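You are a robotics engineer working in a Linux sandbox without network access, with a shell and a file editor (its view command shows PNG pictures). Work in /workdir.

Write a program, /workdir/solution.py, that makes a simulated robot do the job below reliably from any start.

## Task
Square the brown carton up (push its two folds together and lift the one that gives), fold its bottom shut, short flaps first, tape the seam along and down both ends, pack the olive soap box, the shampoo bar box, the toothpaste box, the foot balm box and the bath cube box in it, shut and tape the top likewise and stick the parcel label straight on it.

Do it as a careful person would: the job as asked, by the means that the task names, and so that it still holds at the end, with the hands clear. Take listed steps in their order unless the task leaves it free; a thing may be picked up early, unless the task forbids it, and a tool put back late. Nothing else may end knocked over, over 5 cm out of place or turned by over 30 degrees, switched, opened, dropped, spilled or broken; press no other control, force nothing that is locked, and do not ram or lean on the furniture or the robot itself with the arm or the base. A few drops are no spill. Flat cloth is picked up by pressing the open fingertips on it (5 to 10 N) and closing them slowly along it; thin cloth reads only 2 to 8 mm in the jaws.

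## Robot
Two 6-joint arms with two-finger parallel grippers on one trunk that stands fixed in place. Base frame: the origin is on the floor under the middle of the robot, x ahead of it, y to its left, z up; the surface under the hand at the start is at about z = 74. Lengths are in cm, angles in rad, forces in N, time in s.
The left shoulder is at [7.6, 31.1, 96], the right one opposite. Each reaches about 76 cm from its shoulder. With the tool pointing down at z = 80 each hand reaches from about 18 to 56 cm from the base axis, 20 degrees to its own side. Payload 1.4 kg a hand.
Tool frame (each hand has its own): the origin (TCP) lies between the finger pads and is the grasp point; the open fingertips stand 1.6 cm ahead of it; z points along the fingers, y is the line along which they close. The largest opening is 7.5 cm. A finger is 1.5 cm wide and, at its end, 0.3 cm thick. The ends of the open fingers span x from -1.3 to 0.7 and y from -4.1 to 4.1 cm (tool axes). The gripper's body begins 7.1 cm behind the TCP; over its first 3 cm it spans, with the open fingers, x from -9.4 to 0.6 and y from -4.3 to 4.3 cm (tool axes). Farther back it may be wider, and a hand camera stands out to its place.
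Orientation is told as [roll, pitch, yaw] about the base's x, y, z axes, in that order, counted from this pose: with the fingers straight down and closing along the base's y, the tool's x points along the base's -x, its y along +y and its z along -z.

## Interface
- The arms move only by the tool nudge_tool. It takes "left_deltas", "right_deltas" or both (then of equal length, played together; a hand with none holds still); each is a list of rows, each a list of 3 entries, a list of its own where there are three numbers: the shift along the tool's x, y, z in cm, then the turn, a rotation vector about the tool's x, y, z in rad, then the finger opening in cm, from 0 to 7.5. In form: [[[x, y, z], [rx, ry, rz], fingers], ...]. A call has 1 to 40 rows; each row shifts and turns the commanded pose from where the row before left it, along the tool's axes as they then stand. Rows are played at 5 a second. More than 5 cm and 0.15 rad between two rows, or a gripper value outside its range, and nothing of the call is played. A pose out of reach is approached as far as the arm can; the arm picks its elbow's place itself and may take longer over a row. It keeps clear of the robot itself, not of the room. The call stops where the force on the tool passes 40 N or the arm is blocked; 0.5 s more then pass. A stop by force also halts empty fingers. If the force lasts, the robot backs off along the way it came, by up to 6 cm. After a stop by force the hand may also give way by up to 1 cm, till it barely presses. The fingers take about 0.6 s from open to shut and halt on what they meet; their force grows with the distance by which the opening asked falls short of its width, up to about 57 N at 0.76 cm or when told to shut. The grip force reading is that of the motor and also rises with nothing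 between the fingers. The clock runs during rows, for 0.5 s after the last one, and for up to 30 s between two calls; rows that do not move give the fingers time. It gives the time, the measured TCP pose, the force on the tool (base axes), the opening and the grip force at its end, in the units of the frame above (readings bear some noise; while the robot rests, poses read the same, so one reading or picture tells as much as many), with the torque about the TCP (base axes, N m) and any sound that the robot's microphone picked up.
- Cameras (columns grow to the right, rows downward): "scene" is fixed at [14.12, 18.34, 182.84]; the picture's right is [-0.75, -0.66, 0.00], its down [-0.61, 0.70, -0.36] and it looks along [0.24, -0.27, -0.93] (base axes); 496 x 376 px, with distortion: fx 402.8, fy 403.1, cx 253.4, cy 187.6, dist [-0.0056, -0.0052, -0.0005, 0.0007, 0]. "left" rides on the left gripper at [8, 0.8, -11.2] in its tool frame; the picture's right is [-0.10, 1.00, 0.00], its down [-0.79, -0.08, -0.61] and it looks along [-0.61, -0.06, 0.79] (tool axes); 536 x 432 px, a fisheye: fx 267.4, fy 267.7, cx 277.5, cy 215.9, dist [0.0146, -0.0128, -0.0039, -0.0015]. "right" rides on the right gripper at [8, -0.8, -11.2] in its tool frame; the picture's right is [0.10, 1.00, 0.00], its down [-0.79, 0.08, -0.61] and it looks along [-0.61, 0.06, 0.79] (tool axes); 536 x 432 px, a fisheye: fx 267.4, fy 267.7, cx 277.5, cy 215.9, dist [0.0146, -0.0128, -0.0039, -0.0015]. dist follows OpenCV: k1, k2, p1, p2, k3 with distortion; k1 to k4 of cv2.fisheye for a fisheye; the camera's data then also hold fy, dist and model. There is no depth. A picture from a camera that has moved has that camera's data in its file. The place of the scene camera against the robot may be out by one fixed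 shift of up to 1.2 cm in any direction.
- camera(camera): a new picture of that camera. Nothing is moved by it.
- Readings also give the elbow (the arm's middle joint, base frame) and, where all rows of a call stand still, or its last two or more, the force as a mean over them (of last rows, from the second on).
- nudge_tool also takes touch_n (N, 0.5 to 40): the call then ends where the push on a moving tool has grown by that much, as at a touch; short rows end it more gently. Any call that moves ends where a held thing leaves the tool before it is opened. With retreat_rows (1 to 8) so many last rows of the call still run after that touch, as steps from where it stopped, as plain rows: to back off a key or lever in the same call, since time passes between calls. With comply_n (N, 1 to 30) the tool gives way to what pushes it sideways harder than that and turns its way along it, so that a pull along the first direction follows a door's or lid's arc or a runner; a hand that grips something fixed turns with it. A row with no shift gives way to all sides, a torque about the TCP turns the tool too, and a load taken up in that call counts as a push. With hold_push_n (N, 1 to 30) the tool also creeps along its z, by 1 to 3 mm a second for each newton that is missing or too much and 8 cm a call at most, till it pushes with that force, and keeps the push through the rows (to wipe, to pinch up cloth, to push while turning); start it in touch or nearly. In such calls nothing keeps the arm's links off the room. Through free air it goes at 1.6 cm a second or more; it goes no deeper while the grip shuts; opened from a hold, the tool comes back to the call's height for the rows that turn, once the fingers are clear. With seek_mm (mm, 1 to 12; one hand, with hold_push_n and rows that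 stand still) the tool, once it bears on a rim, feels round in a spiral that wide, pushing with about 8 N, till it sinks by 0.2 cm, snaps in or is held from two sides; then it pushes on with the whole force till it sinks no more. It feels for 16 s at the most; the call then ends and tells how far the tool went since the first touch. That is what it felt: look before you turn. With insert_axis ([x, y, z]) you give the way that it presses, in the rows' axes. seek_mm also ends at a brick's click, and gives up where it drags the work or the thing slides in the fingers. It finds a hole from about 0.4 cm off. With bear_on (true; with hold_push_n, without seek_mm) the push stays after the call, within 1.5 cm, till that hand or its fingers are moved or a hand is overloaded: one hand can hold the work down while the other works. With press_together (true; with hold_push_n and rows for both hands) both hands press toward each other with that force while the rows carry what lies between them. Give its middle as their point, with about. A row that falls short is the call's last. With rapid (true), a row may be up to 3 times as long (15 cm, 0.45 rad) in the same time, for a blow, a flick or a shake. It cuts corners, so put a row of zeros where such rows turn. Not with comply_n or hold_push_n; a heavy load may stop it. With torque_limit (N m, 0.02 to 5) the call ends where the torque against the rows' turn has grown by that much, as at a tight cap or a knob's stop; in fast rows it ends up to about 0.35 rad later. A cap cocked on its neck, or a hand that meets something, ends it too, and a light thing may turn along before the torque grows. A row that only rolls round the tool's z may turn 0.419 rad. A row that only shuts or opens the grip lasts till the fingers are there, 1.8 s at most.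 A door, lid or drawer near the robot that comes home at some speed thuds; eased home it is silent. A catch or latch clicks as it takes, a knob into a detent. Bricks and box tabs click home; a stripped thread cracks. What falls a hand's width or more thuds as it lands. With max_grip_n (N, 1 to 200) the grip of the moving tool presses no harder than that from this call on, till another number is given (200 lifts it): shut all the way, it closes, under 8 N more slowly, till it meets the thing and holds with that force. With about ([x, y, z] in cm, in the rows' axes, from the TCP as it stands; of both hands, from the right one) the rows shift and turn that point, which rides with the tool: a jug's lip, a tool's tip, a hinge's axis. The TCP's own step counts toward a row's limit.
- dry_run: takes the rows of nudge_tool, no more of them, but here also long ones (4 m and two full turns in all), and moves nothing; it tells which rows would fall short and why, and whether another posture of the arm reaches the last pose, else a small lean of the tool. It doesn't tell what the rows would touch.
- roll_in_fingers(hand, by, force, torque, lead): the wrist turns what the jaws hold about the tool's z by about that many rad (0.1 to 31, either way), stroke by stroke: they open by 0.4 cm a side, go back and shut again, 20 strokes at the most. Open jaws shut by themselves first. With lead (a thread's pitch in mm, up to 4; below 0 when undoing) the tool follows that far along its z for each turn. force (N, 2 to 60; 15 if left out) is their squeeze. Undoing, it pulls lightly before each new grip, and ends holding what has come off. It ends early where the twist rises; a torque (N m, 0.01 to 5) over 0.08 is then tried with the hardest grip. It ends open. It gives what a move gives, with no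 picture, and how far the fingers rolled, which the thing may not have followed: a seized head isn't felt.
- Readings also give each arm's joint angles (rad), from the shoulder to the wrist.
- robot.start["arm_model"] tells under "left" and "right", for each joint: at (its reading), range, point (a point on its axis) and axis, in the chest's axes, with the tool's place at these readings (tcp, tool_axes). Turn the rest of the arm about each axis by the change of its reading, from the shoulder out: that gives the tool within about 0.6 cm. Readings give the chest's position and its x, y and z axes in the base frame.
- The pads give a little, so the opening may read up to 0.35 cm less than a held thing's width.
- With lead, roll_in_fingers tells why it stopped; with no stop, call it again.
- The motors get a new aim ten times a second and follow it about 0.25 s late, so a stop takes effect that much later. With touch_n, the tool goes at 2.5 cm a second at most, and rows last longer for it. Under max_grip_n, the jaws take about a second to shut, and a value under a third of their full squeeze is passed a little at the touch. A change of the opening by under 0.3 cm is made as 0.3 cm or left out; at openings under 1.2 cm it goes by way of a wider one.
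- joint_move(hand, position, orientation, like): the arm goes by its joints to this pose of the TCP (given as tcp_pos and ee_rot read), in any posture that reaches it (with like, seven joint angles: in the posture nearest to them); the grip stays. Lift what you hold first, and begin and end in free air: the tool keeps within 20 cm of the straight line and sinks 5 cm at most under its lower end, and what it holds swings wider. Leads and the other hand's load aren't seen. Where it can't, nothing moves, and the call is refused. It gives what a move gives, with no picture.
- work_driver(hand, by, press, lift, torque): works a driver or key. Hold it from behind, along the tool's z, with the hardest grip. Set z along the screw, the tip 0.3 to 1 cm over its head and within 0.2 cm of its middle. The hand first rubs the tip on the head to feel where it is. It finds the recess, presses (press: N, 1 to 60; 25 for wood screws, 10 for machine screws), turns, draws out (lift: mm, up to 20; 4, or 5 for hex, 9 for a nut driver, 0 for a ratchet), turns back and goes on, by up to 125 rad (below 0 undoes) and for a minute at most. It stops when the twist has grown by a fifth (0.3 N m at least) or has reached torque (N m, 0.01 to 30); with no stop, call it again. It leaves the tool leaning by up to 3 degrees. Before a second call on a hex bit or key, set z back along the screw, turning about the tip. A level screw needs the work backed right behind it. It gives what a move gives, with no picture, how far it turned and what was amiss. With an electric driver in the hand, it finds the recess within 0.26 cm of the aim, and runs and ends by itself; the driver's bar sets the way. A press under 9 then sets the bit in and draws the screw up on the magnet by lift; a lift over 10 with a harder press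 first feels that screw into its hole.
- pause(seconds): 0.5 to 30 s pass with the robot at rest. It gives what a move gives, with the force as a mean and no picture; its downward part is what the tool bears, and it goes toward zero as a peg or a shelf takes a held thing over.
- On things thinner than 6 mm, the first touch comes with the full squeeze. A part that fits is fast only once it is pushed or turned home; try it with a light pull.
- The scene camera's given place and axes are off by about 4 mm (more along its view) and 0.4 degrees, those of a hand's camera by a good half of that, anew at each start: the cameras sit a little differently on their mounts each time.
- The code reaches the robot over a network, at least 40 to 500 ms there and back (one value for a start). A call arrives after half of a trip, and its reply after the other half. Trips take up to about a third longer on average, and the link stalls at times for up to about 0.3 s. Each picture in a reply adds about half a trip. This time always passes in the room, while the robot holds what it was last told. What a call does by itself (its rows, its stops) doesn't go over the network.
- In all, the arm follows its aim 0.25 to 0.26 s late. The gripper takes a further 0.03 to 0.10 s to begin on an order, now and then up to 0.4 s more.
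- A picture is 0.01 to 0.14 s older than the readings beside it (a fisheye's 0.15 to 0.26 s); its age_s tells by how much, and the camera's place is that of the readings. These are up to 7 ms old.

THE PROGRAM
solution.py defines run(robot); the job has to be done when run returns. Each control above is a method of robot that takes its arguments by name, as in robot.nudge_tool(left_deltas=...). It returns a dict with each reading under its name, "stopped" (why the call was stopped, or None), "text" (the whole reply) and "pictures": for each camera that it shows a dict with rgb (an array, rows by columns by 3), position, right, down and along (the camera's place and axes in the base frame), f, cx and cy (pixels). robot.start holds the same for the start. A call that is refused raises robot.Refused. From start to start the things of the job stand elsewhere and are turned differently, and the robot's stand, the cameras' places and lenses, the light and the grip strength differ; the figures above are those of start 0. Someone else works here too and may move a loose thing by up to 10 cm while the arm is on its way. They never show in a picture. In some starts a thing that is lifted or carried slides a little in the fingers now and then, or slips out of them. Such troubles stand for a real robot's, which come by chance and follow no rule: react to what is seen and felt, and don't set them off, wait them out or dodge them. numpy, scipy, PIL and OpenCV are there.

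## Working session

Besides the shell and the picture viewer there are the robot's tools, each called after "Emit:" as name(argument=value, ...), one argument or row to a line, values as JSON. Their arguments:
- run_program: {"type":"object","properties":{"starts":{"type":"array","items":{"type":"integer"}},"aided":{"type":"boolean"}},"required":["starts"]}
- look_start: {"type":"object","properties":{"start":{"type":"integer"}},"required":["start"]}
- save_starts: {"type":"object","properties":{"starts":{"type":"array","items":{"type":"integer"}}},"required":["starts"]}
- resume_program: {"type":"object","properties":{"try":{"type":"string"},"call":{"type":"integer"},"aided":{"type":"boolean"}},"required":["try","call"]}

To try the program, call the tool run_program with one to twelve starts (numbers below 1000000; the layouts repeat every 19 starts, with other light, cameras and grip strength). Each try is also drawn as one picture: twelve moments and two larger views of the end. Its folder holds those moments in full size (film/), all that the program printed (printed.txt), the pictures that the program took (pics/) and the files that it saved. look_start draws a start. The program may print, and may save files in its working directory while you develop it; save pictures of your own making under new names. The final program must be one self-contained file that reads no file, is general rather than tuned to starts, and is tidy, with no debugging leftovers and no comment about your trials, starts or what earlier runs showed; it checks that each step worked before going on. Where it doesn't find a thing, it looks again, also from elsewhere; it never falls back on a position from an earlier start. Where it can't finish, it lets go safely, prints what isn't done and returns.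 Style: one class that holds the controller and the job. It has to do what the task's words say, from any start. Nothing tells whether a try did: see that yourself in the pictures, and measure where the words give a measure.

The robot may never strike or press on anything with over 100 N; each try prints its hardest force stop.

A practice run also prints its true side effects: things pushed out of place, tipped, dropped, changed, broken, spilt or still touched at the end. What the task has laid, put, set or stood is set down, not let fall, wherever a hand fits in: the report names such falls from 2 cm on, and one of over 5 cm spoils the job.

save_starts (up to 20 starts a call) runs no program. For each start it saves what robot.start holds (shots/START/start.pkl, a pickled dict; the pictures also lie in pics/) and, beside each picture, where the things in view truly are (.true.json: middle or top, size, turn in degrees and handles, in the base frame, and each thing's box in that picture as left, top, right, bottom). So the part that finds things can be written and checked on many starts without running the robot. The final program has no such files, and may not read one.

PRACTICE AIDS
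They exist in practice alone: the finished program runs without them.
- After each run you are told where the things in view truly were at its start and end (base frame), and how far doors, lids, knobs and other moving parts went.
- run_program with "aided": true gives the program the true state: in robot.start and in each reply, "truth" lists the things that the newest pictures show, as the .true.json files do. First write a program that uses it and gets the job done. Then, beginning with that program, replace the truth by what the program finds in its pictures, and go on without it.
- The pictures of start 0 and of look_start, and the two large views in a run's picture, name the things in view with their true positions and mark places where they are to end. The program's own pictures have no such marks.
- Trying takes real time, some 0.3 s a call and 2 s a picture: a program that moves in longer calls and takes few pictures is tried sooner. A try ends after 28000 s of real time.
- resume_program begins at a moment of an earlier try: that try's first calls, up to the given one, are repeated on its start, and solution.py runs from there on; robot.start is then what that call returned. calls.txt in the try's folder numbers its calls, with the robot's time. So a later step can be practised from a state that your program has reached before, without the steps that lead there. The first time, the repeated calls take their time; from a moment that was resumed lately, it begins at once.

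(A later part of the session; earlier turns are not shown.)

Emit:
run_program(
  starts=[229,231,232,235,239,240,230,233,236,238,242,246],
  aided=true,
)

```text
start 229: the program ran to its end; ended at 649 s after 301 calls; force stops 0; side effects: none; picture: runs/080_start229/film.png
truly, at the start (base frame, cm): brown carton middle [27.8, -8.3, 74.2], turned -91.0 degrees; olive soap box middle [52.7, 16.8, 75.5], turned -159.0 degrees; brown carton inside top [23.3, -8.2, 82.3], turned -91.0 degrees; shampoo bar box middle [22.2, 17.4, 75.5], turned -127.0 degrees; toothpaste box middle [42.9, 14.0, 75.5], turned 101.0 degrees; foot balm box middle [53.2, -6.2, 75.8], turned -11.0 degrees; bath cube box middle [49.7, 33.6, 75.6], turned -122.0 degrees; parcel label middle [58.7, -36.7, 81.5], turned -84.0 degrees; blue tape gun middle [35.9, -44.4, 76.9], turned 22.0 degrees; brown carton left top flap middle [36.6, -5.1, 74.8], turned to 0.0 degrees (shut 90.0, open 0.0); brown carton left wall middle [27.9, -4.8, 74.8], turned to 2.0 degrees (shut 90.0, open 0.0); brown carton right top flap middle [36.0, -28.1, 74.5], turned to -0.0 degrees (shut 90.0, open 0.0); brown carton right wall middle [27.3, -27.9, 74.5], turned to 2.0 degrees (shut 90.0, open 0.0); brown carton front top flap middle [36.9, -8.6, 74.2], turned to 0.0 degrees (shut 90.0, open 0.0); brown carton left bottom flap middle [19.1, -4.6, 74.8], turned to 0.0 degrees (shut 90.0, open 0.0); brown carton back top flap middle [36.5, -24.6, 75.1], turned to 0.0 degrees (shut 90.0, open 0.0)
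truly, at the end (base frame, cm): brown carton middle [33.3, -16.7, 74.2], turned -32.0 degrees; olive soap box middle [58.7, 24.7, 75.5], turned 174.0 degrees; brown carton inside top [30.9, -20.5, 82.3], turned -32.0 degrees; shampoo bar box middle [41.4, 42.8, 75.5], turned -159.0 degrees; toothpaste box middle [37.8, 24.8, 75.5], turned 170.0 degrees; foot balm box middle [49.7, 45.7, 75.8], turned 19.0 degrees; bath cube box middle [49.7, 33.6, 75.6], turned -122.0 degrees; parcel label middle [58.7, -36.7, 81.5], turned -84.0 degrees; brown carton back bottom flap middle [31.2, -21.3, 86.5], turned to 90.4 degrees (shut 90.0, open 0.0); brown carton front bottom flap middle [30.6, -21.0, 78.2], turned to 90.4 degrees (shut 90.0, open 0.0); brown carton left bottom flap middle [24.9, -16.3, 82.2], turned to 97.5 degrees (shut 90.0, open 0.0); brown carton back wall middle [33.9, -17.1, 90.5], turned to 92.4 degrees (shut 90.0, open 0.0); brown carton left wall middle [23.8, -10.6, 82.4], turned to 87.6 degrees (shut 90.0, open 0.0); brown carton right wall middle [43.5, -23.2, 82.4], turned to 87.6 degrees (shut 90.0, open 0.0); brown carton back top flap middle [38.8, -9.4, 90.5], turned to 0.5 degrees (shut 90.0, open 0.0); blue tape gun middle [35.8, -51.5, 76.9], turned 24.0 degrees
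truly, parts that move: brown carton left top flap turns from 90 (shut) to 0 (open) degrees: 0 at the start, -1 to 0 on the way, -0.9 at the end; brown carton left wall turns from 90 (shut) to 0 (open) degrees: 2 at the start, 2 to 134.9 on the way, 87.6 at the end; brown carton right top flap turns from 90 (shut) to 0 (open) degrees: -0 at the start, -0 to -0 on the way, 0 at the end; brown carton right wall turns from 90 (shut) to 0 (open) degrees: 2 at the start, 2 to 134.9 on the way, 87.6 at the end; brown carton front top flap turns from 90 (shut) to 0 (open) degrees: 0 at the start, -1.5 to 4.5 on the way, 1.2 at the end; brown carton left bottom flap turns from 90 (shut) to 0 (open) degrees: 0 at the start, -0.5 to 160.8 on the way, 97.5 at the end; brown carton back top flap turns from 90 (shut) to 0 (open) degrees: 0 at the start, -0.8 to 1.4 on the way, 0.5 at the end; brown carton right bottom flap turns from 90 (shut) to 0 (open) degrees: -0 at the start, -0 to 160.5 on the way, 97.2 at the end
trouble tape1 186 the gun has slipped out of the fingers
trouble turn 287 a move fell short: right hand out of reach, approached as far as the arm can: row 1 (row 1: the arm would meet the robot's body; short by 0.9 cm and 0.0 rad)
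trouble turn 291 a move fell short: right hand out of reach, approached as far as the arm can: row 1 (row 1: the arm would meet the robot's body; short by 1.4 cm and 0.0 rad)
trouble turn 295 a move fell short: right hand out of reach, approached as far as the arm can: row 1 (row 1: the arm would meet the robot's body; short by 1.4 cm and 0.0 rad)
trouble turn 298 a move fell short: right hand out of reach, approached as far as the arm can: row 1 (row 1: the arm would meet the robot's body; short by 1.4 cm and 0.0 rad)
trouble turn 301 a move fell short: right hand out of reach, approached as far as the arm can: row 1 (row 1: the arm would meet the robot's body; short by 1.4 cm and 0.0 rad)
gave up turn

start 231: the program ran to its end; ended at 1081 s after 477 calls; force stops 0; side effects: none; picture: runs/080_start231/film.png
truly, at the start (base frame, cm): brown carton middle [28.8, -5.6, 74.2], turned -66.0 degrees; olive soap box middle [28.3, 23.9, 75.5], turned -98.0 degrees; brown carton inside top [24.8, -7.4, 82.3], turned -66.0 degrees; shampoo bar box middle [32.6, 46.3, 75.5], turned -104.0 degrees; toothpaste box middle [53.8, 0.1, 75.5], turned 0.0 degrees; foot balm box middle [49.9, 40.3, 75.8], turned 21.0 degrees; bath cube box middle [48.4, 17.4, 75.6], turned -114.0 degrees; parcel label middle [59.5, -30.9, 81.5], turned -114.0 degrees; blue tape gun middle [36.2, -48.5, 76.9], turned 22.0 degrees; brown carton back bottom flap middle [27.0, -23.9, 75.1], turned to 0.0 degrees (shut 90.0, open 0.0); brown carton left top flap middle [35.4, 1.1, 74.8], turned to 0.0 degrees (shut 90.0, open 0.0); brown carton left wall middle [27.4, -2.4, 74.8], turned to 2.0 degrees (shut 90.0, open 0.0); brown carton front top flap middle [37.2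, -1.9, 74.2], turned to 0.0 degrees (shut 90.0, open 0.0); brown carton back wall middle [35.3, -20.2, 75.1], turned to 178.0 degrees (shut 90.0, open 0.0); brown carton left bottom flap middle [19.4, -6.0, 74.8], turned to 0.0 degrees (shut 90.0, open 0.0); brown carton front bottom flap middle [20.5, -9.3, 74.2], turned to 0.0 degrees (shut 90.0, open 0.0)
truly, at the end (base frame, cm): brown carton middle [43.6, -0.2, 79.2], turned -32.0 degrees; parcel label middle [41.4, -5.0, 84.5], turned -124.0 degrees; blue tape gun middle [36.5, -48.9, 76.9], turned 21.0 degrees
truly, parts that move: brown carton back bottom flap turns from 90 (shut) to 0 (open) degrees: 0 at the start, -4.7 to 90.7 on the way, 90 at the end; brown carton left top flap turns from 90 (shut) to 0 (open) degrees: 0 at the start, -0.5 to 160.5 on the way, 97.5 at the end; brown carton left wall turns from 90 (shut) to 0 (open) degrees: 2 at the start, 2 to 132.7 on the way, 88.8 at the end; brown carton front top flap turns from 90 (shut) to 0 (open) degrees: 0 at the start, -0.3 to 90.6 on the way, 90.3 at the end; brown carton back wall turns from 90 (shut) to 0 (open) degrees: 178 at the start, 47.3 to 178 on the way, 91.2 at the end; brown carton left bottom flap turns from 90 (shut) to 0 (open) degrees: 0 at the start, -0.1 to 161.4 on the way, 90 at the end; brown carton front bottom flap turns from 90 (shut) to 0 (open) degrees: 0 at the start, -11.6 to 90.7 on the way, 90 at the end; brown carton back top flap turns from 90 (shut) to 0 (open) degrees: 0 at the start, -8.4 to 90.3 on the way, 90.2 at the end
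done

start 232: the program ran to its end; ended at 858 s after 354 calls; force stops 0; side effects: olive soap box was let fall 4 cm into its place; picture: runs/080_start232/film.png
truly, at the start (base frame, cm): brown carton middle [34.8, -8.5, 74.2], turned -82.0 degrees; olive soap box middle [30.2, 10.1, 75.5], turned 96.0 degrees; brown carton inside top [30.4, -9.2, 82.3], turned -82.0 degrees; shampoo bar box middle [34.7, 20.8, 75.5], turned -177.0 degrees; toothpaste box middle [57.1, 4.9, 75.5], turned -29.0 degrees; foot balm box middle [36.3, 31.1, 75.8], turned 107.0 degrees; bath cube box middle [63.8, 17.7, 75.6], turned -143.0 degrees; parcel label middle [61.6, -34.8, 81.5], turned -91.0 degrees; brown carton front bottom flap middle [25.8, -9.9, 74.2], turned to 0.0 degrees (shut 90.0, open 0.0); brown carton back bottom flap middle [28.1, -25.7, 75.1], turned to 0.0 degrees (shut 90.0, open 0.0); brown carton left bottom flap middle [25.7, -6.3, 74.8], turned to 0.0 degrees (shut 90.0, open 0.0); brown carton back wall middle [37.2, -24.3, 75.1], turned to 178.0 degrees (shut 90.0, open 0.0); brown carton left wall middle [34.3, -5.1, 74.8], turned to 2.0 degrees (shut 90.0, open 0.0); brown carton left top flap middle [43.0, -3.8, 74.8], turned to 0.0 degrees (shut 90.0, open 0.0); brown carton front top flap middle [43.9, -7.2, 74.2], turned to 0.0 degrees (shut 90.0, open 0.0); brown carton back top flap middle [46.2, -23.0, 75.1], turned to 0.0 degrees (shut 90.0, open 0.0)
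truly, at the end (base frame, cm): brown carton middle [44.6, 6.8, 79.2], turned -41.0 degrees; olive soap box middle [51.7, 32.0, 78.1], turned 170.0 degrees; brown carton inside top [39.3, 0.7, 74.8], turned -41.0 degrees; shampoo bar box middle [46.9, -1.1, 76.3], turned -133.0 degrees; toothpaste box middle [48.8, 22.2, 75.5], turned -11.0 degrees; foot balm box middle [42.6, -6.4, 76.6], turned 136.0 degrees; bath cube box middle [61.0, 40.4, 75.6], turned -170.0 degrees; parcel label middle [61.6, -34.8, 81.5], turned -91.0 degrees
truly, parts that move: brown carton front bottom flap turns from 90 (shut) to 0 (open) degrees: 0 at the start, -3.8 to 90.8 on the way, 90.4 at the end; brown carton back bottom flap turns from 90 (shut) to 0 (open) degrees: 0 at the start, -5.5 to 90.7 on the way, 90.4 at the end; brown carton left bottom flap turns from 90 (shut) to 0 (open) degrees: 0 at the start, 0 to 161.6 on the way, 94.8 at the end; brown carton back wall turns from 90 (shut) to 0 (open) degrees: 178 at the start, 45.2 to 178 on the way, 92.4 at the end; brown carton left wall turns from 90 (shut) to 0 (open) degrees: 2 at the start, 2 to 134.8 on the way, 87.6 at the end; brown carton left top flap turns from 90 (shut) to 0 (open) degrees: 0 at the start, -0.5 to 0 on the way, -0.5 at the end; brown carton front top flap turns from 90 (shut) to 0 (open) degrees: 0 at the start, 0 to 1.2 on the way, 1.2 at the end; brown carton back top flap turns from 90 (shut) to 0 (open) degrees: 0 at the start, -7.4 to 0.6 on the way, -1.4 at the end
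trouble p3 302 the olive soap box has slipped out of the fingers
trouble p3 317 the olive soap box has been moved
trouble p3 328 the olive soap box has been moved
trouble p3 343 the olive soap box has been moved
trouble p3 354 the olive soap box has been moved
gave up p3

start 235: the program ran to its end; ended at 1117 s after 516 calls; force stops 0; side effects: olive soap box was let fall 3 cm into its place; bath cube box was let fall 2 cm into its place; picture: runs/080_start235/film.png
truly, at the start (base frame, cm): brown carton middle [34.0, -2.0, 74.2], turned -90.0 degrees; olive soap box middle [21.1, 14.8, 75.5], turned 146.0 degrees; brown carton inside top [29.5, -2.0, 82.3], turned -90.0 degrees; shampoo bar box middle [34.6, 37.7, 75.5], turned 32.0 degrees; toothpaste box middle [46.9, 18.1, 75.5], turned 171.0 degrees; foot balm box middle [52.9, 4.9, 75.8], turned 54.0 degrees; bath cube box middle [50.2, 37.0, 75.6], turned -21.0 degrees; parcel label middle [56.0, -30.0, 81.5], turned -90.0 degrees; blue tape gun middle [36.9, -43.6, 76.9], turned 10.0 degrees; brown carton right bottom flap middle [25.3, -21.5, 74.5], turned to -0.0 degrees (shut 90.0, open 0.0); brown carton right wall middle [34.0, -21.5, 74.5], turned to 2.0 degrees (shut 90.0, open 0.0); brown carton left wall middle [34.0, 1.5, 74.8], turned to 2.0 degrees (shut 90.0, open 0.0); brown carton back bottom flap middle [24.9, -18.0, 75.1], turned to 0.0 degrees (shut 90.0, open 0.0); brown carton back wall middle [34.0, -18.0, 75.1], turned to 178.0 degrees (shut 90.0, open 0.0); brown carton left bottom flap middle [25.3, 1.5, 74.8], turned to 0.0 degrees (shut 90.0, open 0.0); brown carton left top flap middle [42.7, 1.5, 74.8], turned to 0.0 degrees (shut 90.0, open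 0.0)
truly, at the end (base frame, cm): brown carton middle [45.4, 0.0, 79.2], turned -32.0 degrees; parcel label middle [43.1, -4.5, 84.5], turned -122.0 degrees; blue tape gun middle [36.0, -43.4, 76.9], turned 9.0 degrees
truly, parts that move: brown carton right bottom flap turns from 90 (shut) to 0 (open) degrees: -0 at the start, -0 to 161.1 on the way, 89.7 at the end; brown carton right wall turns from 90 (shut) to 0 (open) degrees: 2 at the start, 2 to 132.2 on the way, 88.2 at the end; brown carton left wall turns from 90 (shut) to 0 (open) degrees: 2 at the start, 2 to 132.2 on the way, 88.2 at the end; brown carton back bottom flap turns from 90 (shut) to 0 (open) degrees: 0 at the start, -6.1 to 90.6 on the way, 90 at the end; brown carton back wall turns from 90 (shut) to 0 (open) degrees: 178 at the start, 47.8 to 178 on the way, 91.8 at the end; brown carton left bottom flap turns from 90 (shut) to 0 (open) degrees: 0 at the start, 0 to 162.6 on the way, 89.9 at the end; brown carton left top flap turns from 90 (shut) to 0 (open) degrees: 0 at the start, -3.1 to 162.1 on the way, 98.5 at the end; brown carton front bottom flap turns from 90 (shut) to 0 (open) degrees: 0 at the start, -12.2 to 90.7 on the way, 90 at the end
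done

start 239: the program ran to its end; ended at 127 s after 57 calls; force stops 0; side effects: none; picture: runs/080_start239/film.png
truly, at the start (base frame, cm): brown carton middle [42.2, 1.2, 74.2], turned -108.0 degrees; olive soap box middle [27.0, 38.0, 75.5], turned -171.0 degrees; brown carton inside top [38.0, 2.5, 82.3], turned -108.0 degrees; shampoo bar box middle [37.7, 25.4, 75.5], turned 52.0 degrees; toothpaste box middle [54.0, 18.7, 75.5], turned -9.0 degrees; foot balm box middle [49.4, 43.7, 75.8], turned 39.0 degrees; bath cube box middle [57.4, 31.6, 75.6], turned 100.0 degrees; parcel label middle [66.1, -27.1, 81.5], turned -95.0 degrees; brown carton back bottom flap middle [28.6, -11.2, 75.1], turned to 0.0 degrees (shut 90.0, open 0.0); brown carton front bottom flap middle [33.5, 4.0, 74.2], turned to 0.0 degrees (shut 90.0, open 0.0); brown carton left bottom flap middle [35.0, 7.2, 74.8], turned to 0.0 degrees (shut 90.0, open 0.0); brown carton right bottom flap middle [27.9, -14.7, 74.5], turned to -0.0 degrees (shut 90.0, open 0.0); brown carton back wall middle [37.3, -14.1, 75.1], turned to 178.0 degrees (shut 90.0, open 0.0); brown carton left wall middle [43.3, 4.5, 74.8], turned to 2.0 degrees (shut 90.0, open 0.0); brown carton back top flap middle [46.0, -16.9, 75.1], turned to 0.0 degrees (shut 90.0, open 0.0); brown carton front top flap middle [50.9, -1.7, 74.2], turned to 0.0 degrees (shut 90.0, open 0.0)
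truly, at the end (base frame, cm): brown carton middle [42.2, 1.2, 74.2], turned -108.0 degrees; olive soap box middle [27.0, 38.0, 75.5], turned -171.0 degrees; brown carton inside top [38.0, 2.5, 82.3], turned -108.0 degrees; shampoo bar box middle [37.7, 25.4, 75.5], turned 52.0 degrees; toothpaste box middle [54.0, 18.7, 75.5], turned -9.0 degrees; foot balm box middle [49.4, 43.7, 75.8], turned 39.0 degrees; bath cube box middle [57.4, 31.6, 75.6], turned 100.0 degrees; parcel label middle [66.1, -27.1, 81.5], turned -95.0 degrees
truly, parts that move: brown carton back bottom flap turns from 90 (shut) to 0 (open) degrees: 0 at the start, 0 to 0 on the way, 0 at the end; brown carton front bottom flap turns from 90 (shut) to 0 (open) degrees: 0 at the start, 0 to 0 on the way, 0 at the end; brown carton left bottom flap turns from 90 (shut) to 0 (open) degrees: 0 at the start, 0 to 0 on the way, 0 at the end; brown carton right bottom flap turns from 90 (shut) to 0 (open) degrees: -0 at the start, -0 to -0 on the way, -0 at the end; brown carton back wall turns from 90 (shut) to 0 (open) degrees: 178 at the start, 178 to 178 on the way, 178 at the end; brown carton left wall turns from 90 (shut) to 0 (open) degrees: 2 at the start, 2 to 2 on the way, 2 at the end; brown carton back top flap turns from 90 (shut) to 0 (open) degrees: 0 at the start, 0 to 0 on the way, 0 at the end; brown carton front top flap turns from 90 (shut) to 0 (open) degrees: 0 at the start, 0 to 0 on the way, 0 at the end
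trouble room 49 there is no room for the tape gun
trouble room 51 there is no room for the tape gun
trouble room 53 there is no room for the tape gun
trouble room 55 there is no room for the tape gun
trouble room 57 there is no room for the tape gun
gave up room

start 240: the program ran to its end; ended at 1137 s after 495 calls; force stops 0; side effects: kit carton back top is still touched; olive soap box was let fall 5 cm into its place; bath cube box was let fall 5 cm into its place; picture: runs/080_start240/film.png
truly, at the start (base frame, cm): brown carton middle [33.3, -0.6, 74.2], turned -58.0 degrees; olive soap box middle [27.9, 21.5, 75.5], turned 109.0 degrees; brown carton inside top [29.5, -3.0, 82.3], turned -58.0 degrees; shampoo bar box middle [32.4, 40.9, 75.5], turned -169.0 degrees; toothpaste box middle [37.7, 27.0, 75.5], turned 115.0 degrees; foot balm box middle [58.9, 0.1, 75.8], turned 45.0 degrees; bath cube box middle [54.2, 15.2, 75.6], turned 93.0 degrees; parcel label middle [59.0, -32.8, 81.5], turned -87.0 degrees; brown carton back bottom flap middle [33.9, -19.0, 75.1], turned to 0.0 degrees (shut 90.0, open 0.0); brown carton front bottom flap middle [25.5, -5.4, 74.2], turned to 0.0 degrees (shut 90.0, open 0.0); brown carton back wall middle [41.6, -14.3, 75.1], turned to 178.0 degrees (shut 90.0, open 0.0); brown carton left bottom flap middle [24.0, -2.2, 74.8], turned to 0.0 degrees (shut 90.0, open 0.0); brown carton left wall middle [31.4, 2.4, 74.8], turned to 2.0 degrees (shut 90.0, open 0.0); brown carton left top flap middle [38.9, 6.9, 74.8], turned to 0.0 degrees (shut 90.0, open 0.0); brown carton back top flap middle [49.4, -9.5, 75.1], turned to 0.0 degrees (shut 90.0, open 0.0); brown carton front top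 flap middle [41.1, 4.1, 74.2], turned to 0.0 degrees (shut 90.0, open 0.0)
truly, at the end (base frame, cm): brown carton middle [43.9, 1.9, 79.2], turned -32.0 degrees; olive soap box middle [40.7, -1.6, 76.1], turned 144.0 degrees; brown carton inside top [39.6, -5.0, 74.8], turned -32.0 degrees; shampoo bar box middle [47.9, -5.7, 76.2], turned 58.0 degrees; toothpaste box middle [44.5, -4.0, 79.2], turned 147.0 degrees; foot balm box middle [43.5, -11.4, 76.5], turned 56.0 degrees; bath cube box middle [37.7, -7.0, 76.2], turned 145.0 degrees; parcel label middle [59.0, -32.8, 81.5], turned -87.0 degrees; brown carton back top flap middle [35.5, -12.5, 88.4], turned to -4.8 degrees (shut 90.0, open 0.0); brown carton front top flap middle [42.4, -0.5, 87.2], turned to 45.0 degrees (shut 90.0, open 0.0); brown carton left top flap middle [33.4, -1.0, 83.3], turned to 98.7 degrees (shut 90.0, open 0.0); brown carton back wall middle [35.7, -12.3, 79.2], turned to 92.2 degrees (shut 90.0, open 0.0); brown carton right top flap middle [46.2, -9.4, 84.3], turned to 84.6 degrees (shut 90.0, open 0.0); brown carton left wall middle [29.9, 1.0, 79.2], turned to 87.8 degrees (shut 90.0, open 0.0); brown carton back bottom flap middle [37.9, -8.8, 74.2], turned to 90.0 degrees (shut 90.0, open 0.0); brown carton left bottom flap middle [33.4, -1.0, 74.5], turned to 89.7 degrees (shut 90.0, open 0.0)
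truly, parts that move: brown carton back bottom flap turns from 90 (shut) to 0 (open) degrees: 0 at the start, -5.7 to 90.6 on the way, 90 at the end; brown carton front bottom flap turns from 90 (shut) to 0 (open) degrees: 0 at the start, -11.1 to 90.7 on the way, 90 at the end; brown carton back wall turns from 90 (shut) to 0 (open) degrees: 178 at the start, 47.2 to 178 on the way, 92.2 at the end; brown carton left bottom flap turns from 90 (shut) to 0 (open) degrees: 0 at the start, -0.3 to 161.8 on the way, 89.7 at the end; brown carton left wall turns from 90 (shut) to 0 (open) degrees: 2 at the start, 2 to 132.8 on the way, 87.8 at the end; brown carton left top flap turns from 90 (shut) to 0 (open) degrees: 0 at the start, -2.5 to 162.3 on the way, 98.7 at the end; brown carton back top flap turns from 90 (shut) to 0 (open) degrees: 0 at the start, -7.5 to 1.2 on the way, -4.8 at the end; brown carton front top flap turns from 90 (shut) to 0 (open) degrees: 0 at the start, -0.7 to 76 on the way, 45 at the end
trouble p3 313 the olive soap box does not go down into the carton
trouble p3 336 the olive soap box does not go down into the carton
trouble p4 377 the bath cube box does not go down into the carton
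trouble fold2 455 a long flap does not go down
trouble fold2 465 the carton's flaps are not in the fingers
trouble fold2 475 the carton's flaps are not in the fingers
trouble fold2 485 the carton's flaps are not in the fingers
trouble fold2 495 the carton's flaps are not in the fingers
gave up fold2

start 230: the program ran to its end; ended at 1135 s after 535 calls; force stops 0; side effects: olive soap box was let fall 5 cm into its place; bath cube box was let fall 4 cm into its place; picture: runs/080_start230/film.png
truly, at the start (base frame, cm): brown carton middle [44.0, 3.0, 74.2], turned -90.0 degrees; olive soap box middle [35.2, 26.6, 75.5], turned -101.0 degrees; brown carton inside top [39.5, 3.0, 82.3], turned -90.0 degrees; shampoo bar box middle [44.3, 42.5, 75.5], turned -156.0 degrees; toothpaste box middle [50.1, 30.3, 75.5], turned -177.0 degrees; foot balm box middle [47.8, 18.9, 75.8], turned -34.0 degrees; bath cube box middle [61.0, 40.5, 75.6], turned 54.0 degrees; parcel label middle [66.0, -25.0, 81.5], turned -90.0 degrees; brown carton front bottom flap middle [34.9, 3.0, 74.2], turned to 0.0 degrees (shut 90.0, open 0.0); brown carton left bottom flap middle [35.3, 6.5, 74.8], turned to 0.0 degrees (shut 90.0, open 0.0); brown carton back bottom flap middle [34.9, -13.0, 75.1], turned to 0.0 degrees (shut 90.0, open 0.0); brown carton left wall middle [44.0, 6.5, 74.8], turned to 2.0 degrees (shut 90.0, open 0.0); brown carton back wall middle [44.0, -13.0, 75.1], turned to 178.0 degrees (shut 90.0, open 0.0); brown carton left top flap middle [52.7, 6.5, 74.8], turned to 0.0 degrees (shut 90.0, open 0.0); brown carton front top flap middle [53.1, 3.0, 74.2], turned to 0.0 degrees (shut 90.0, open 0.0); brown carton back top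 flap middle [53.1, -13.0, 75.1], turned to 0.0 degrees (shut 90.0, open 0.0)
truly, at the end (base frame, cm): brown carton middle [44.2, -0.3, 79.2], turned -32.0 degrees; parcel label middle [41.0, -4.8, 84.5], turned -123.0 degrees
truly, parts that move: brown carton front bottom flap turns from 90 (shut) to 0 (open) degrees: 0 at the start, -4.1 to 90.8 on the way, 90.1 at the end; brown carton left bottom flap turns from 90 (shut) to 0 (open) degrees: 0 at the start, -0.1 to 162.2 on the way, 89.9 at the end; brown carton back bottom flap turns from 90 (shut) to 0 (open) degrees: 0 at the start, -5.1 to 90.7 on the way, 90 at the end; brown carton left wall turns from 90 (shut) to 0 (open) degrees: 2 at the start, 2 to 133.9 on the way, 88.6 at the end; brown carton back wall turns from 90 (shut) to 0 (open) degrees: 178 at the start, 46.1 to 178 on the way, 91.4 at the end; brown carton left top flap turns from 90 (shut) to 0 (open) degrees: 0 at the start, -3.8 to 161.8 on the way, 98.3 at the end; brown carton front top flap turns from 90 (shut) to 0 (open) degrees: 0 at the start, -0.5 to 90.6 on the way, 90.3 at the end; brown carton back top flap turns from 90 (shut) to 0 (open) degrees: 0 at the start, -6.5 to 90.3 on the way, 90.2 at the end
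trouble p4 321 the bath cube box does not go down into the carton
trouble label 495 the feeder is not where it was
trouble label 503 the feeder is not where it was
done

start 233: the program ran to its end; ended at 1210 s after 555 calls; force stops 0; side effects: olive soap box was let fall 3 cm into its place; bath cube box was let fall 3 cm into its place; picture: runs/080_start233/film.png
truly, at the start (base frame, cm): brown carton middle [44.0, -12.0, 74.2], turned -90.0 degrees; olive soap box middle [44.8, 6.3, 75.5], turned -65.0 degrees; brown carton inside top [39.5, -12.0, 82.3], turned -90.0 degrees; shampoo bar box middle [37.7, 28.2, 75.5], turned -122.0 degrees; toothpaste box middle [54.5, 16.3, 75.5], turned 179.0 degrees; foot balm box middle [66.4, 9.1, 75.8], turned 12.0 degrees; bath cube box middle [59.9, 25.6, 75.6], turned 12.0 degrees; parcel label middle [72.4, -41.0, 81.5], turned -62.0 degrees; brown carton front bottom flap middle [34.9, -12.0, 74.2], turned to 0.0 degrees (shut 90.0, open 0.0); brown carton left bottom flap middle [35.3, -8.5, 74.8], turned to 0.0 degrees (shut 90.0, open 0.0); brown carton back bottom flap middle [34.9, -28.0, 75.1], turned to 0.0 degrees (shut 90.0, open 0.0); brown carton left wall middle [44.0, -8.5, 74.8], turned to 2.0 degrees (shut 90.0, open 0.0); brown carton back wall middle [44.0, -28.0, 75.1], turned to 178.0 degrees (shut 90.0, open 0.0); brown carton left top flap middle [52.7, -8.5, 74.8], turned to 0.0 degrees (shut 90.0, open 0.0); brown carton front top flap middle [53.1, -12.0, 74.2], turned to 0.0 degrees (shut 90.0, open 0.0); brown carton back top flap middle [53.1, -28.0, 75.1], turned to 0.0 degrees (shut 90.0, open 0.0)
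truly, at the end (base frame, cm): brown carton middle [44.7, -0.1, 79.2], turned -31.0 degrees; parcel label middle [42.2, -3.4, 84.5], turned 51.0 degrees
truly, parts that move: brown carton front bottom flap turns from 90 (shut) to 0 (open) degrees: 0 at the start, -12.5 to 90.8 on the way, 90 at the end; brown carton left bottom flap turns from 90 (shut) to 0 (open) degrees: 0 at the start, -0.6 to 161.6 on the way, 89.9 at the end; brown carton back bottom flap turns from 90 (shut) to 0 (open) degrees: 0 at the start, -5.5 to 90.8 on the way, 90 at the end; brown carton left wall turns from 90 (shut) to 0 (open) degrees: 2 at the start, 2 to 133.8 on the way, 89.2 at the end; brown carton back wall turns from 90 (shut) to 0 (open) degrees: 178 at the start, 46.2 to 178 on the way, 90.8 at the end; brown carton left top flap turns from 90 (shut) to 0 (open) degrees: 0 at the start, -2.2 to 161.8 on the way, 98.3 at the end; brown carton front top flap turns from 90 (shut) to 0 (open) degrees: 0 at the start, -0.2 to 90.7 on the way, 90.3 at the end; brown carton back top flap turns from 90 (shut) to 0 (open) degrees: 0 at the start, -5 to 90.3 on the way, 90.2 at the end
trouble p2 287 the foot balm box is not in the fingers
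trouble p3 338 the olive soap box does not go down into the carton
done

start 236: the program ran to its end; ended at 799 s after 326 calls; force stops 0; side effects: none; picture: runs/080_start236/film.png
truly, at the start (base frame, cm): brown carton middle [29.3, -10.4, 74.2], turned -76.0 degrees; olive soap box middle [48.3, 12.2, 75.5], turned 81.0 degrees; brown carton inside top [25.0, -11.5, 82.3], turned -76.0 degrees; shampoo bar box middle [36.2, 12.4, 75.5], turned 173.0 degrees; toothpaste box middle [26.3, 24.8, 75.5], turned 5.0 degrees; foot balm box middle [52.6, -15.8, 75.8], turned 30.0 degrees; bath cube box middle [49.3, 26.1, 75.6], turned 54.0 degrees; parcel label middle [64.8, -35.9, 81.5], turned -63.0 degrees; brown carton back wall middle [33.2, -25.9, 75.1], turned to 178.0 degrees (shut 90.0, open 0.0); brown carton back top flap middle [42.1, -23.7, 75.1], turned to 0.0 degrees (shut 90.0, open 0.0); brown carton left top flap middle [37.0, -4.9, 74.8], turned to 0.0 degrees (shut 90.0, open 0.0); brown carton left wall middle [28.5, -7.0, 74.8], turned to 2.0 degrees (shut 90.0, open 0.0); brown carton back bottom flap middle [24.3, -28.1, 75.1], turned to 0.0 degrees (shut 90.0, open 0.0); brown carton front top flap middle [38.2, -8.2, 74.2], turned to 0.0 degrees (shut 90.0, open 0.0); brown carton front bottom flap middle [20.5, -12.6, 74.2], turned to 0.0 degrees (shut 90.0, open 0.0); brown carton left bottom flap middle [20.0, -9.1, 74.8], turned to 0.0 degrees (shut 90.0, open 0.0)
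truly, at the end (base frame, cm): olive soap box middle [34.4, 39.1, 75.5], turned -161.0 degrees; brown carton inside top [44.4, -5.3, 82.3], turned -19.0 degrees; shampoo bar box middle [46.7, 42.0, 75.5], turned -73.0 degrees; toothpaste box middle [26.3, 24.8, 75.5], turned 5.0 degrees; foot balm box middle [57.6, 35.7, 75.8], turned 95.0 degrees; bath cube box middle [49.3, 26.1, 75.6], turned 54.0 degrees; parcel label middle [64.8, -35.9, 81.5], turned -63.0 degrees; brown carton back bottom flap middle [44.8, -6.0, 86.5], turned to 90.4 degrees (shut 90.0, open 0.0); brown carton back wall middle [46.5, -1.3, 90.5], turned to 92.3 degrees (shut 90.0, open 0.0); brown carton left bottom flap middle [37.6, -2.7, 82.2], turned to 94.9 degrees (shut 90.0, open 0.0); brown carton front bottom flap middle [44.2, -5.8, 78.2], turned to 90.3 degrees (shut 90.0, open 0.0); brown carton back top flap middle [49.5, 7.3, 90.5], turned to 1.0 degrees (shut 90.0, open 0.0); brown carton left wall middle [35.2, 2.7, 82.4], turned to 87.7 degrees (shut 90.0, open 0.0); brown carton right top flap middle [60.1, 3.2, 82.3], turned to 0.2 degrees (shut 90.0, open 0.0); brown carton left top flap middle [38.0, 10.9, 82.4], turned to -0.6 degrees (shut 90.0, open 0.0); leaflet middle [72.8, -3.7, 87.3], turned -91.0 degrees
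truly, parts that move: brown carton back wall turns from 90 (shut) to 0 (open) degrees: 178 at the start, 45.5 to 178 on the way, 92.3 at the end; brown carton back top flap turns from 90 (shut) to 0 (open) degrees: 0 at the start, -0.7 to 1.1 on the way, 1 at the end; brown carton left top flap turns from 90 (shut) to 0 (open) degrees: 0 at the start, -0.7 to 0 on the way, -0.6 at the end; brown carton left wall turns from 90 (shut) to 0 (open) degrees: 2 at the start, 2 to 134.5 on the way, 87.7 at the end; brown carton back bottom flap turns from 90 (shut) to 0 (open) degrees: 0 at the start, -5.3 to 90.6 on the way, 90.4 at the end; brown carton front top flap turns from 90 (shut) to 0 (open) degrees: 0 at the start, -0.4 to 4.2 on the way, 1 at the end; brown carton front bottom flap turns from 90 (shut) to 0 (open) degrees: 0 at the start, -11.3 to 90.6 on the way, 90.3 at the end; brown carton left bottom flap turns from 90 (shut) to 0 (open) degrees: 0 at the start, 0 to 160 on the way, 94.9 at the end
trouble fold1 174 a long flap does not go down
trouble turn 286 the carton's flap is not in the fingers
trouble turn 296 the carton's flap is not in the fingers
trouble turn 306 the carton's flap is not in the fingers
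trouble turn 316 the carton's flap is not in the fingers
trouble turn 326 the carton's flap is not in the fingers
gave up turn

start 238: the program ran to its end; ended at 335 s after 130 calls; force stops 0; side effects: kit soap is still touched; picture: runs/080_start238/film.png
truly, at the start (base frame, cm): brown carton middle [49.0, -12.0, 74.2], turned -90.0 degrees; olive soap box middle [67.0, -5.3, 75.5], turned 80.0 degrees; brown carton inside top [44.5, -12.0, 82.3], turned -90.0 degrees; shampoo bar box middle [41.2, 14.7, 75.5], turned -173.0 degrees; toothpaste box middle [39.0, 27.4, 75.5], turned -172.0 degrees; foot balm box middle [71.0, 13.0, 75.8], turned 151.0 degrees; bath cube box middle [59.7, 20.7, 75.6], turned 161.0 degrees; parcel label middle [71.0, -40.0, 81.5], turned -90.0 degrees; brown carton back bottom flap middle [39.9, -28.0, 75.1], turned to 0.0 degrees (shut 90.0, open 0.0); brown carton front bottom flap middle [39.9, -12.0, 74.2], turned to 0.0 degrees (shut 90.0, open 0.0); brown carton left bottom flap middle [40.3, -8.5, 74.8], turned to 0.0 degrees (shut 90.0, open 0.0); brown carton back wall middle [49.0, -28.0, 75.1], turned to 178.0 degrees (shut 90.0, open 0.0); brown carton left wall middle [49.0, -8.5, 74.8], turned to 2.0 degrees (shut 90.0, open 0.0); brown carton back top flap middle [58.1, -28.0, 75.1], turned to 0.0 degrees (shut 90.0, open 0.0); brown carton front top flap middle [58.1, -12.0, 74.2], turned to 0.0 degrees (shut 90.0, open 0.0); brown carton left top flap middle [57.7, -8.5, 74.8], turned to 0.0 degrees (shut 90.0, open 0.0)
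truly, at the end (base frame, cm): brown carton middle [49.0, -12.0, 74.2], turned -90.0 degrees; olive soap box middle [67.8, -6.3, 75.5], turned 63.0 degrees; brown carton inside top [44.5, -12.0, 82.3], turned -90.0 degrees; shampoo bar box middle [47.0, 40.2, 75.5], turned -77.0 degrees; toothpaste box middle [39.0, 27.4, 75.5], turned -172.0 degrees; foot balm box middle [58.4, 37.3, 75.8], turned -173.0 degrees; bath cube box middle [56.0, 28.3, 75.6], turned 177.0 degrees; parcel label middle [71.0, -40.0, 81.5], turned -90.0 degrees; brown carton left top flap middle [57.7, -8.5, 74.8], turned to 0.0 degrees (shut 90.0, open 0.0); brown carton front top flap middle [58.1, -12.0, 74.2], turned to 0.0 degrees (shut 90.0, open 0.0); brown carton left wall middle [49.0, -8.5, 74.8], turned to 2.0 degrees (shut 90.0, open 0.0); brown carton back top flap middle [58.1, -28.0, 75.1], turned to 0.0 degrees (shut 90.0, open 0.0); leaflet middle [90.4, -8.0, 87.3], turned -90.0 degrees; brown carton back wall middle [49.0, -28.0, 75.1], turned to 178.0 degrees (shut 90.0, open 0.0); brown carton left bottom flap middle [40.3, -8.5, 74.8], turned to 0.0 degrees (shut 90.0, open 0.0); brown carton front bottom flap middle [39.9, -12.0, 74.2], turned to 0.0 degrees (shut 90.0, open 0.0)
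truly, parts that move: brown carton back bottom flap turns from 90 (shut) to 0 (open) degrees: 0 at the start, 0 to 0 on the way, 0 at the end; brown carton front bottom flap turns from 90 (shut) to 0 (open) degrees: 0 at the start, 0 to 0 on the way, 0 at the end; brown carton left bottom flap turns from 90 (shut) to 0 (open) degrees: 0 at the start, 0 to 0 on the way, 0 at the end; brown carton back wall turns from 90 (shut) to 0 (open) degrees: 178 at the start, 178 to 178 on the way, 178 at the end; brown carton left wall turns from 90 (shut) to 0 (open) degrees: 2 at the start, 2 to 2 on the way, 2 at the end; brown carton back top flap turns from 90 (shut) to 0 (open) degrees: 0 at the start, 0 to 0 on the way, 0 at the end; brown carton front top flap turns from 90 (shut) to 0 (open) degrees: 0 at the start, 0 to 0 on the way, 0 at the end; brown carton left top flap turns from 90 (shut) to 0 (open) degrees: 0 at the start, 0 to 0 on the way, 0 at the end
trouble room 93 the olive soap box is not in the fingers
trouble room 103 the olive soap box has slipped out of the fingers
trouble room 112 the olive soap box is not in the fingers
trouble room 121 the olive soap box is not in the fingers
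trouble room 130 the olive soap box is not in the fingers
gave up room

start 242: the program ran to its end; ended at 400 s after 165 calls; force stops 0; side effects: none; picture: runs/080_start242/film.png
truly, at the start (base frame, cm): brown carton middle [28.6, -7.9, 74.2], turned -62.0 degrees; olive soap box middle [51.8, 2.5, 75.5], turned 100.0 degrees; brown carton inside top [24.6, -10.0, 82.3], turned -62.0 degrees; shampoo bar box middle [23.8, 9.3, 75.5], turned 96.0 degrees; toothpaste box middle [31.4, 21.0, 75.5], turned 179.0 degrees; foot balm box middle [55.9, -17.0, 75.8], turned 84.0 degrees; bath cube box middle [48.5, 13.4, 75.6], turned -47.0 degrees; parcel label middle [62.7, -35.2, 81.5], turned -93.0 degrees; brown carton left top flap middle [34.7, -0.8, 74.8], turned to 0.0 degrees (shut 90.0, open 0.0); brown carton front top flap middle [36.7, -3.7, 74.2], turned to 0.0 degrees (shut 90.0, open 0.0); brown carton left wall middle [26.9, -4.8, 74.8], turned to 2.0 degrees (shut 90.0, open 0.0); brown carton back bottom flap middle [27.9, -26.3, 75.1], turned to 0.0 degrees (shut 90.0, open 0.0); brown carton back wall middle [36.0, -22.1, 75.1], turned to 178.0 degrees (shut 90.0, open 0.0); brown carton front bottom flap middle [20.5, -12.2, 74.2], turned to 0.0 degrees (shut 90.0, open 0.0); brown carton left bottom flap middle [19.2, -8.9, 74.8], turned to 0.0 degrees (shut 90.0, open 0.0); brown carton right bottom flap middle [29.9, -29.3, 74.5], turned to -0.0 degrees (shut 90.0, open 0.0)
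truly, at the end (base frame, cm): brown carton middle [28.6, -7.9, 74.2], turned -62.0 degrees; olive soap box middle [51.8, 2.5, 75.5], turned 100.0 degrees; brown carton inside top [24.6, -10.0, 82.3], turned -62.0 degrees; shampoo bar box middle [23.8, 9.3, 75.5], turned 96.0 degrees; toothpaste box middle [31.4, 21.0, 75.5], turned 179.0 degrees; foot balm box middle [55.9, -17.0, 75.8], turned 84.0 degrees; bath cube box middle [48.5, 13.4, 75.6], turned -47.0 degrees; parcel label middle [62.7, -35.2, 81.5], turned -93.0 degrees; brown carton back bottom flap middle [27.9, -26.3, 75.1], turned to 0.0 degrees (shut 90.0, open 0.0); brown carton front bottom flap middle [20.5, -12.2, 74.2], turned to 0.0 degrees (shut 90.0, open 0.0); brown carton back wall middle [36.0, -22.1, 75.1], turned to 178.0 degrees (shut 90.0, open 0.0); brown carton left bottom flap middle [19.2, -8.9, 74.8], turned to 0.0 degrees (shut 90.0, open 0.0); brown carton left wall middle [26.9, -4.8, 74.8], turned to 2.0 degrees (shut 90.0, open 0.0); brown carton right bottom flap middle [29.9, -29.3, 74.5], turned to -0.0 degrees (shut 90.0, open 0.0); brown carton left top flap middle [34.7, -0.8, 74.8], turned to 0.0 degrees (shut 90.0, open 0.0); brown carton back top flap middle [44.1, -17.8, 75.1], turned to 0.0 degrees (shut 90.0, open 0.0)
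truly, parts that move: brown carton left top flap turns from 90 (shut) to 0 (open) degrees: 0 at the start, 0 to 0 on the way, 0 at the end; brown carton front top flap turns from 90 (shut) to 0 (open) degrees: 0 at the start, 0 to 0 on the way, 0 at the end; brown carton left wall turns from 90 (shut) to 0 (open) degrees: 2 at the start, 2 to 2 on the way, 2 at the end; brown carton back bottom flap turns from 90 (shut) to 0 (open) degrees: 0 at the start, 0 to 0 on the way, 0 at the end; brown carton back wall turns from 90 (shut) to 0 (open) degrees: 178 at the start, 178 to 178 on the way, 178 at the end; brown carton front bottom flap turns from 90 (shut) to 0 (open) degrees: 0 at the start, 0 to 0 on the way, 0 at the end; brown carton left bottom flap turns from 90 (shut) to 0 (open) degrees: 0 at the start, 0 to 0 on the way, 0 at the end; brown carton right bottom flap turns from 90 (shut) to 0 (open) degrees: -0 at the start, -0 to -0 on the way, -0 at the end
trouble survey 36 the left hand's camera does not show the things as they are expected
trouble room 113 there is no room for the tape gun
trouble room 126 there is no room for the tape gun
trouble room 139 there is no room for the tape gun
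trouble room 152 there is no room for the tape gun
trouble room 165 there is no room for the tape gun
gave up room

start 246: the program ran to its end; ended at 724 s after 159 calls; force stops 0; side effects: none; picture: runs/080_start246/film.png
truly, at the start (base frame, cm): brown carton middle [29.0, -17.0, 74.2], turned -90.0 degrees; olive soap box middle [19.8, 8.0, 75.5], turned 22.0 degrees; brown carton inside top [24.5, -17.0, 82.3], turned -90.0 degrees; shampoo bar box middle [48.9, 11.4, 75.5], turned -55.0 degrees; toothpaste box middle [22.4, 17.0, 75.5], turned 14.0 degrees; foot balm box middle [52.3, -9.2, 75.8], turned -37.0 degrees; bath cube box middle [38.0, 0.4, 75.6], turned 54.0 degrees; parcel label middle [51.0, -45.0, 81.5], turned -90.0 degrees; brown carton front top flap middle [38.1, -17.0, 74.2], turned to 0.0 degrees (shut 90.0, open 0.0); brown carton left wall middle [29.0, -13.5, 74.8], turned to 2.0 degrees (shut 90.0, open 0.0); brown carton left top flap middle [37.7, -13.5, 74.8], turned to 0.0 degrees (shut 90.0, open 0.0); brown carton back wall middle [29.0, -33.0, 75.1], turned to 178.0 degrees (shut 90.0, open 0.0); brown carton back top flap middle [38.1, -33.0, 75.1], turned to 0.0 degrees (shut 90.0, open 0.0); brown carton front bottom flap middle [19.9, -17.0, 74.2], turned to 0.0 degrees (shut 90.0, open 0.0); brown carton left bottom flap middle [20.3, -13.5, 74.8], turned to 0.0 degrees (shut 90.0, open 0.0); brown carton back bottom flap middle [19.9, -33.0, 75.1], turned to 0.0 degrees (shut 90.0, open 0.0)
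truly, at the end (base frame, cm): brown carton middle [43.4, 0.8, 74.2], turned -112.0 degrees; olive soap box middle [59.4, 29.4, 75.5], turned -119.0 degrees; brown carton inside top [39.2, 2.4, 82.3], turned -112.0 degrees; shampoo bar box middle [41.5, 38.9, 75.5], turned -14.0 degrees; toothpaste box middle [41.7, 29.7, 75.5], turned 2.0 degrees; foot balm box middle [22.2, -2.7, 75.8], turned 118.0 degrees; bath cube box middle [50.3, 35.5, 75.6], turned 158.0 degrees; parcel label middle [51.0, -45.0, 81.5], turned -90.0 degrees; blue tape gun middle [31.9, -58.6, 76.9], turned 10.0 degrees
truly, parts that move: brown carton front top flap turns from 90 (shut) to 0 (open) degrees: 0 at the start, 0 to 0 on the way, 0 at the end; brown carton left wall turns from 90 (shut) to 0 (open) degrees: 2 at the start, 2 to 2 on the way, 2 at the end; brown carton left top flap turns from 90 (shut) to 0 (open) degrees: 0 at the start, 0 to 0 on the way, 0 at the end; brown carton back wall turns from 90 (shut) to 0 (open) degrees: 178 at the start, 178 to 178 on the way, 178 at the end; brown carton back top flap turns from 90 (shut) to 0 (open) degrees: 0 at the start, 0 to 0 on the way, 0 at the end; brown carton front bottom flap turns from 90 (shut) to 0 (open) degrees: 0 at the start, 0 to 0 on the way, 0 at the end; brown carton left bottom flap turns from 90 (shut) to 0 (open) degrees: 0 at the start, 0 to 0 on the way, 0 at the end; brown carton back bottom flap turns from 90 (shut) to 0 (open) degrees: 0 at the start, 0 to 0 on the way, 0 at the end
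trouble room 63 the olive soap box has slipped out of the fingers
trouble room 142 there is no way to move the foot balm box
trouble room 153 there is no way to reach the foot balm box
trouble room 156 there is no way to reach the foot balm box
trouble room 159 there is no way to reach the foot balm box
gave up room
```

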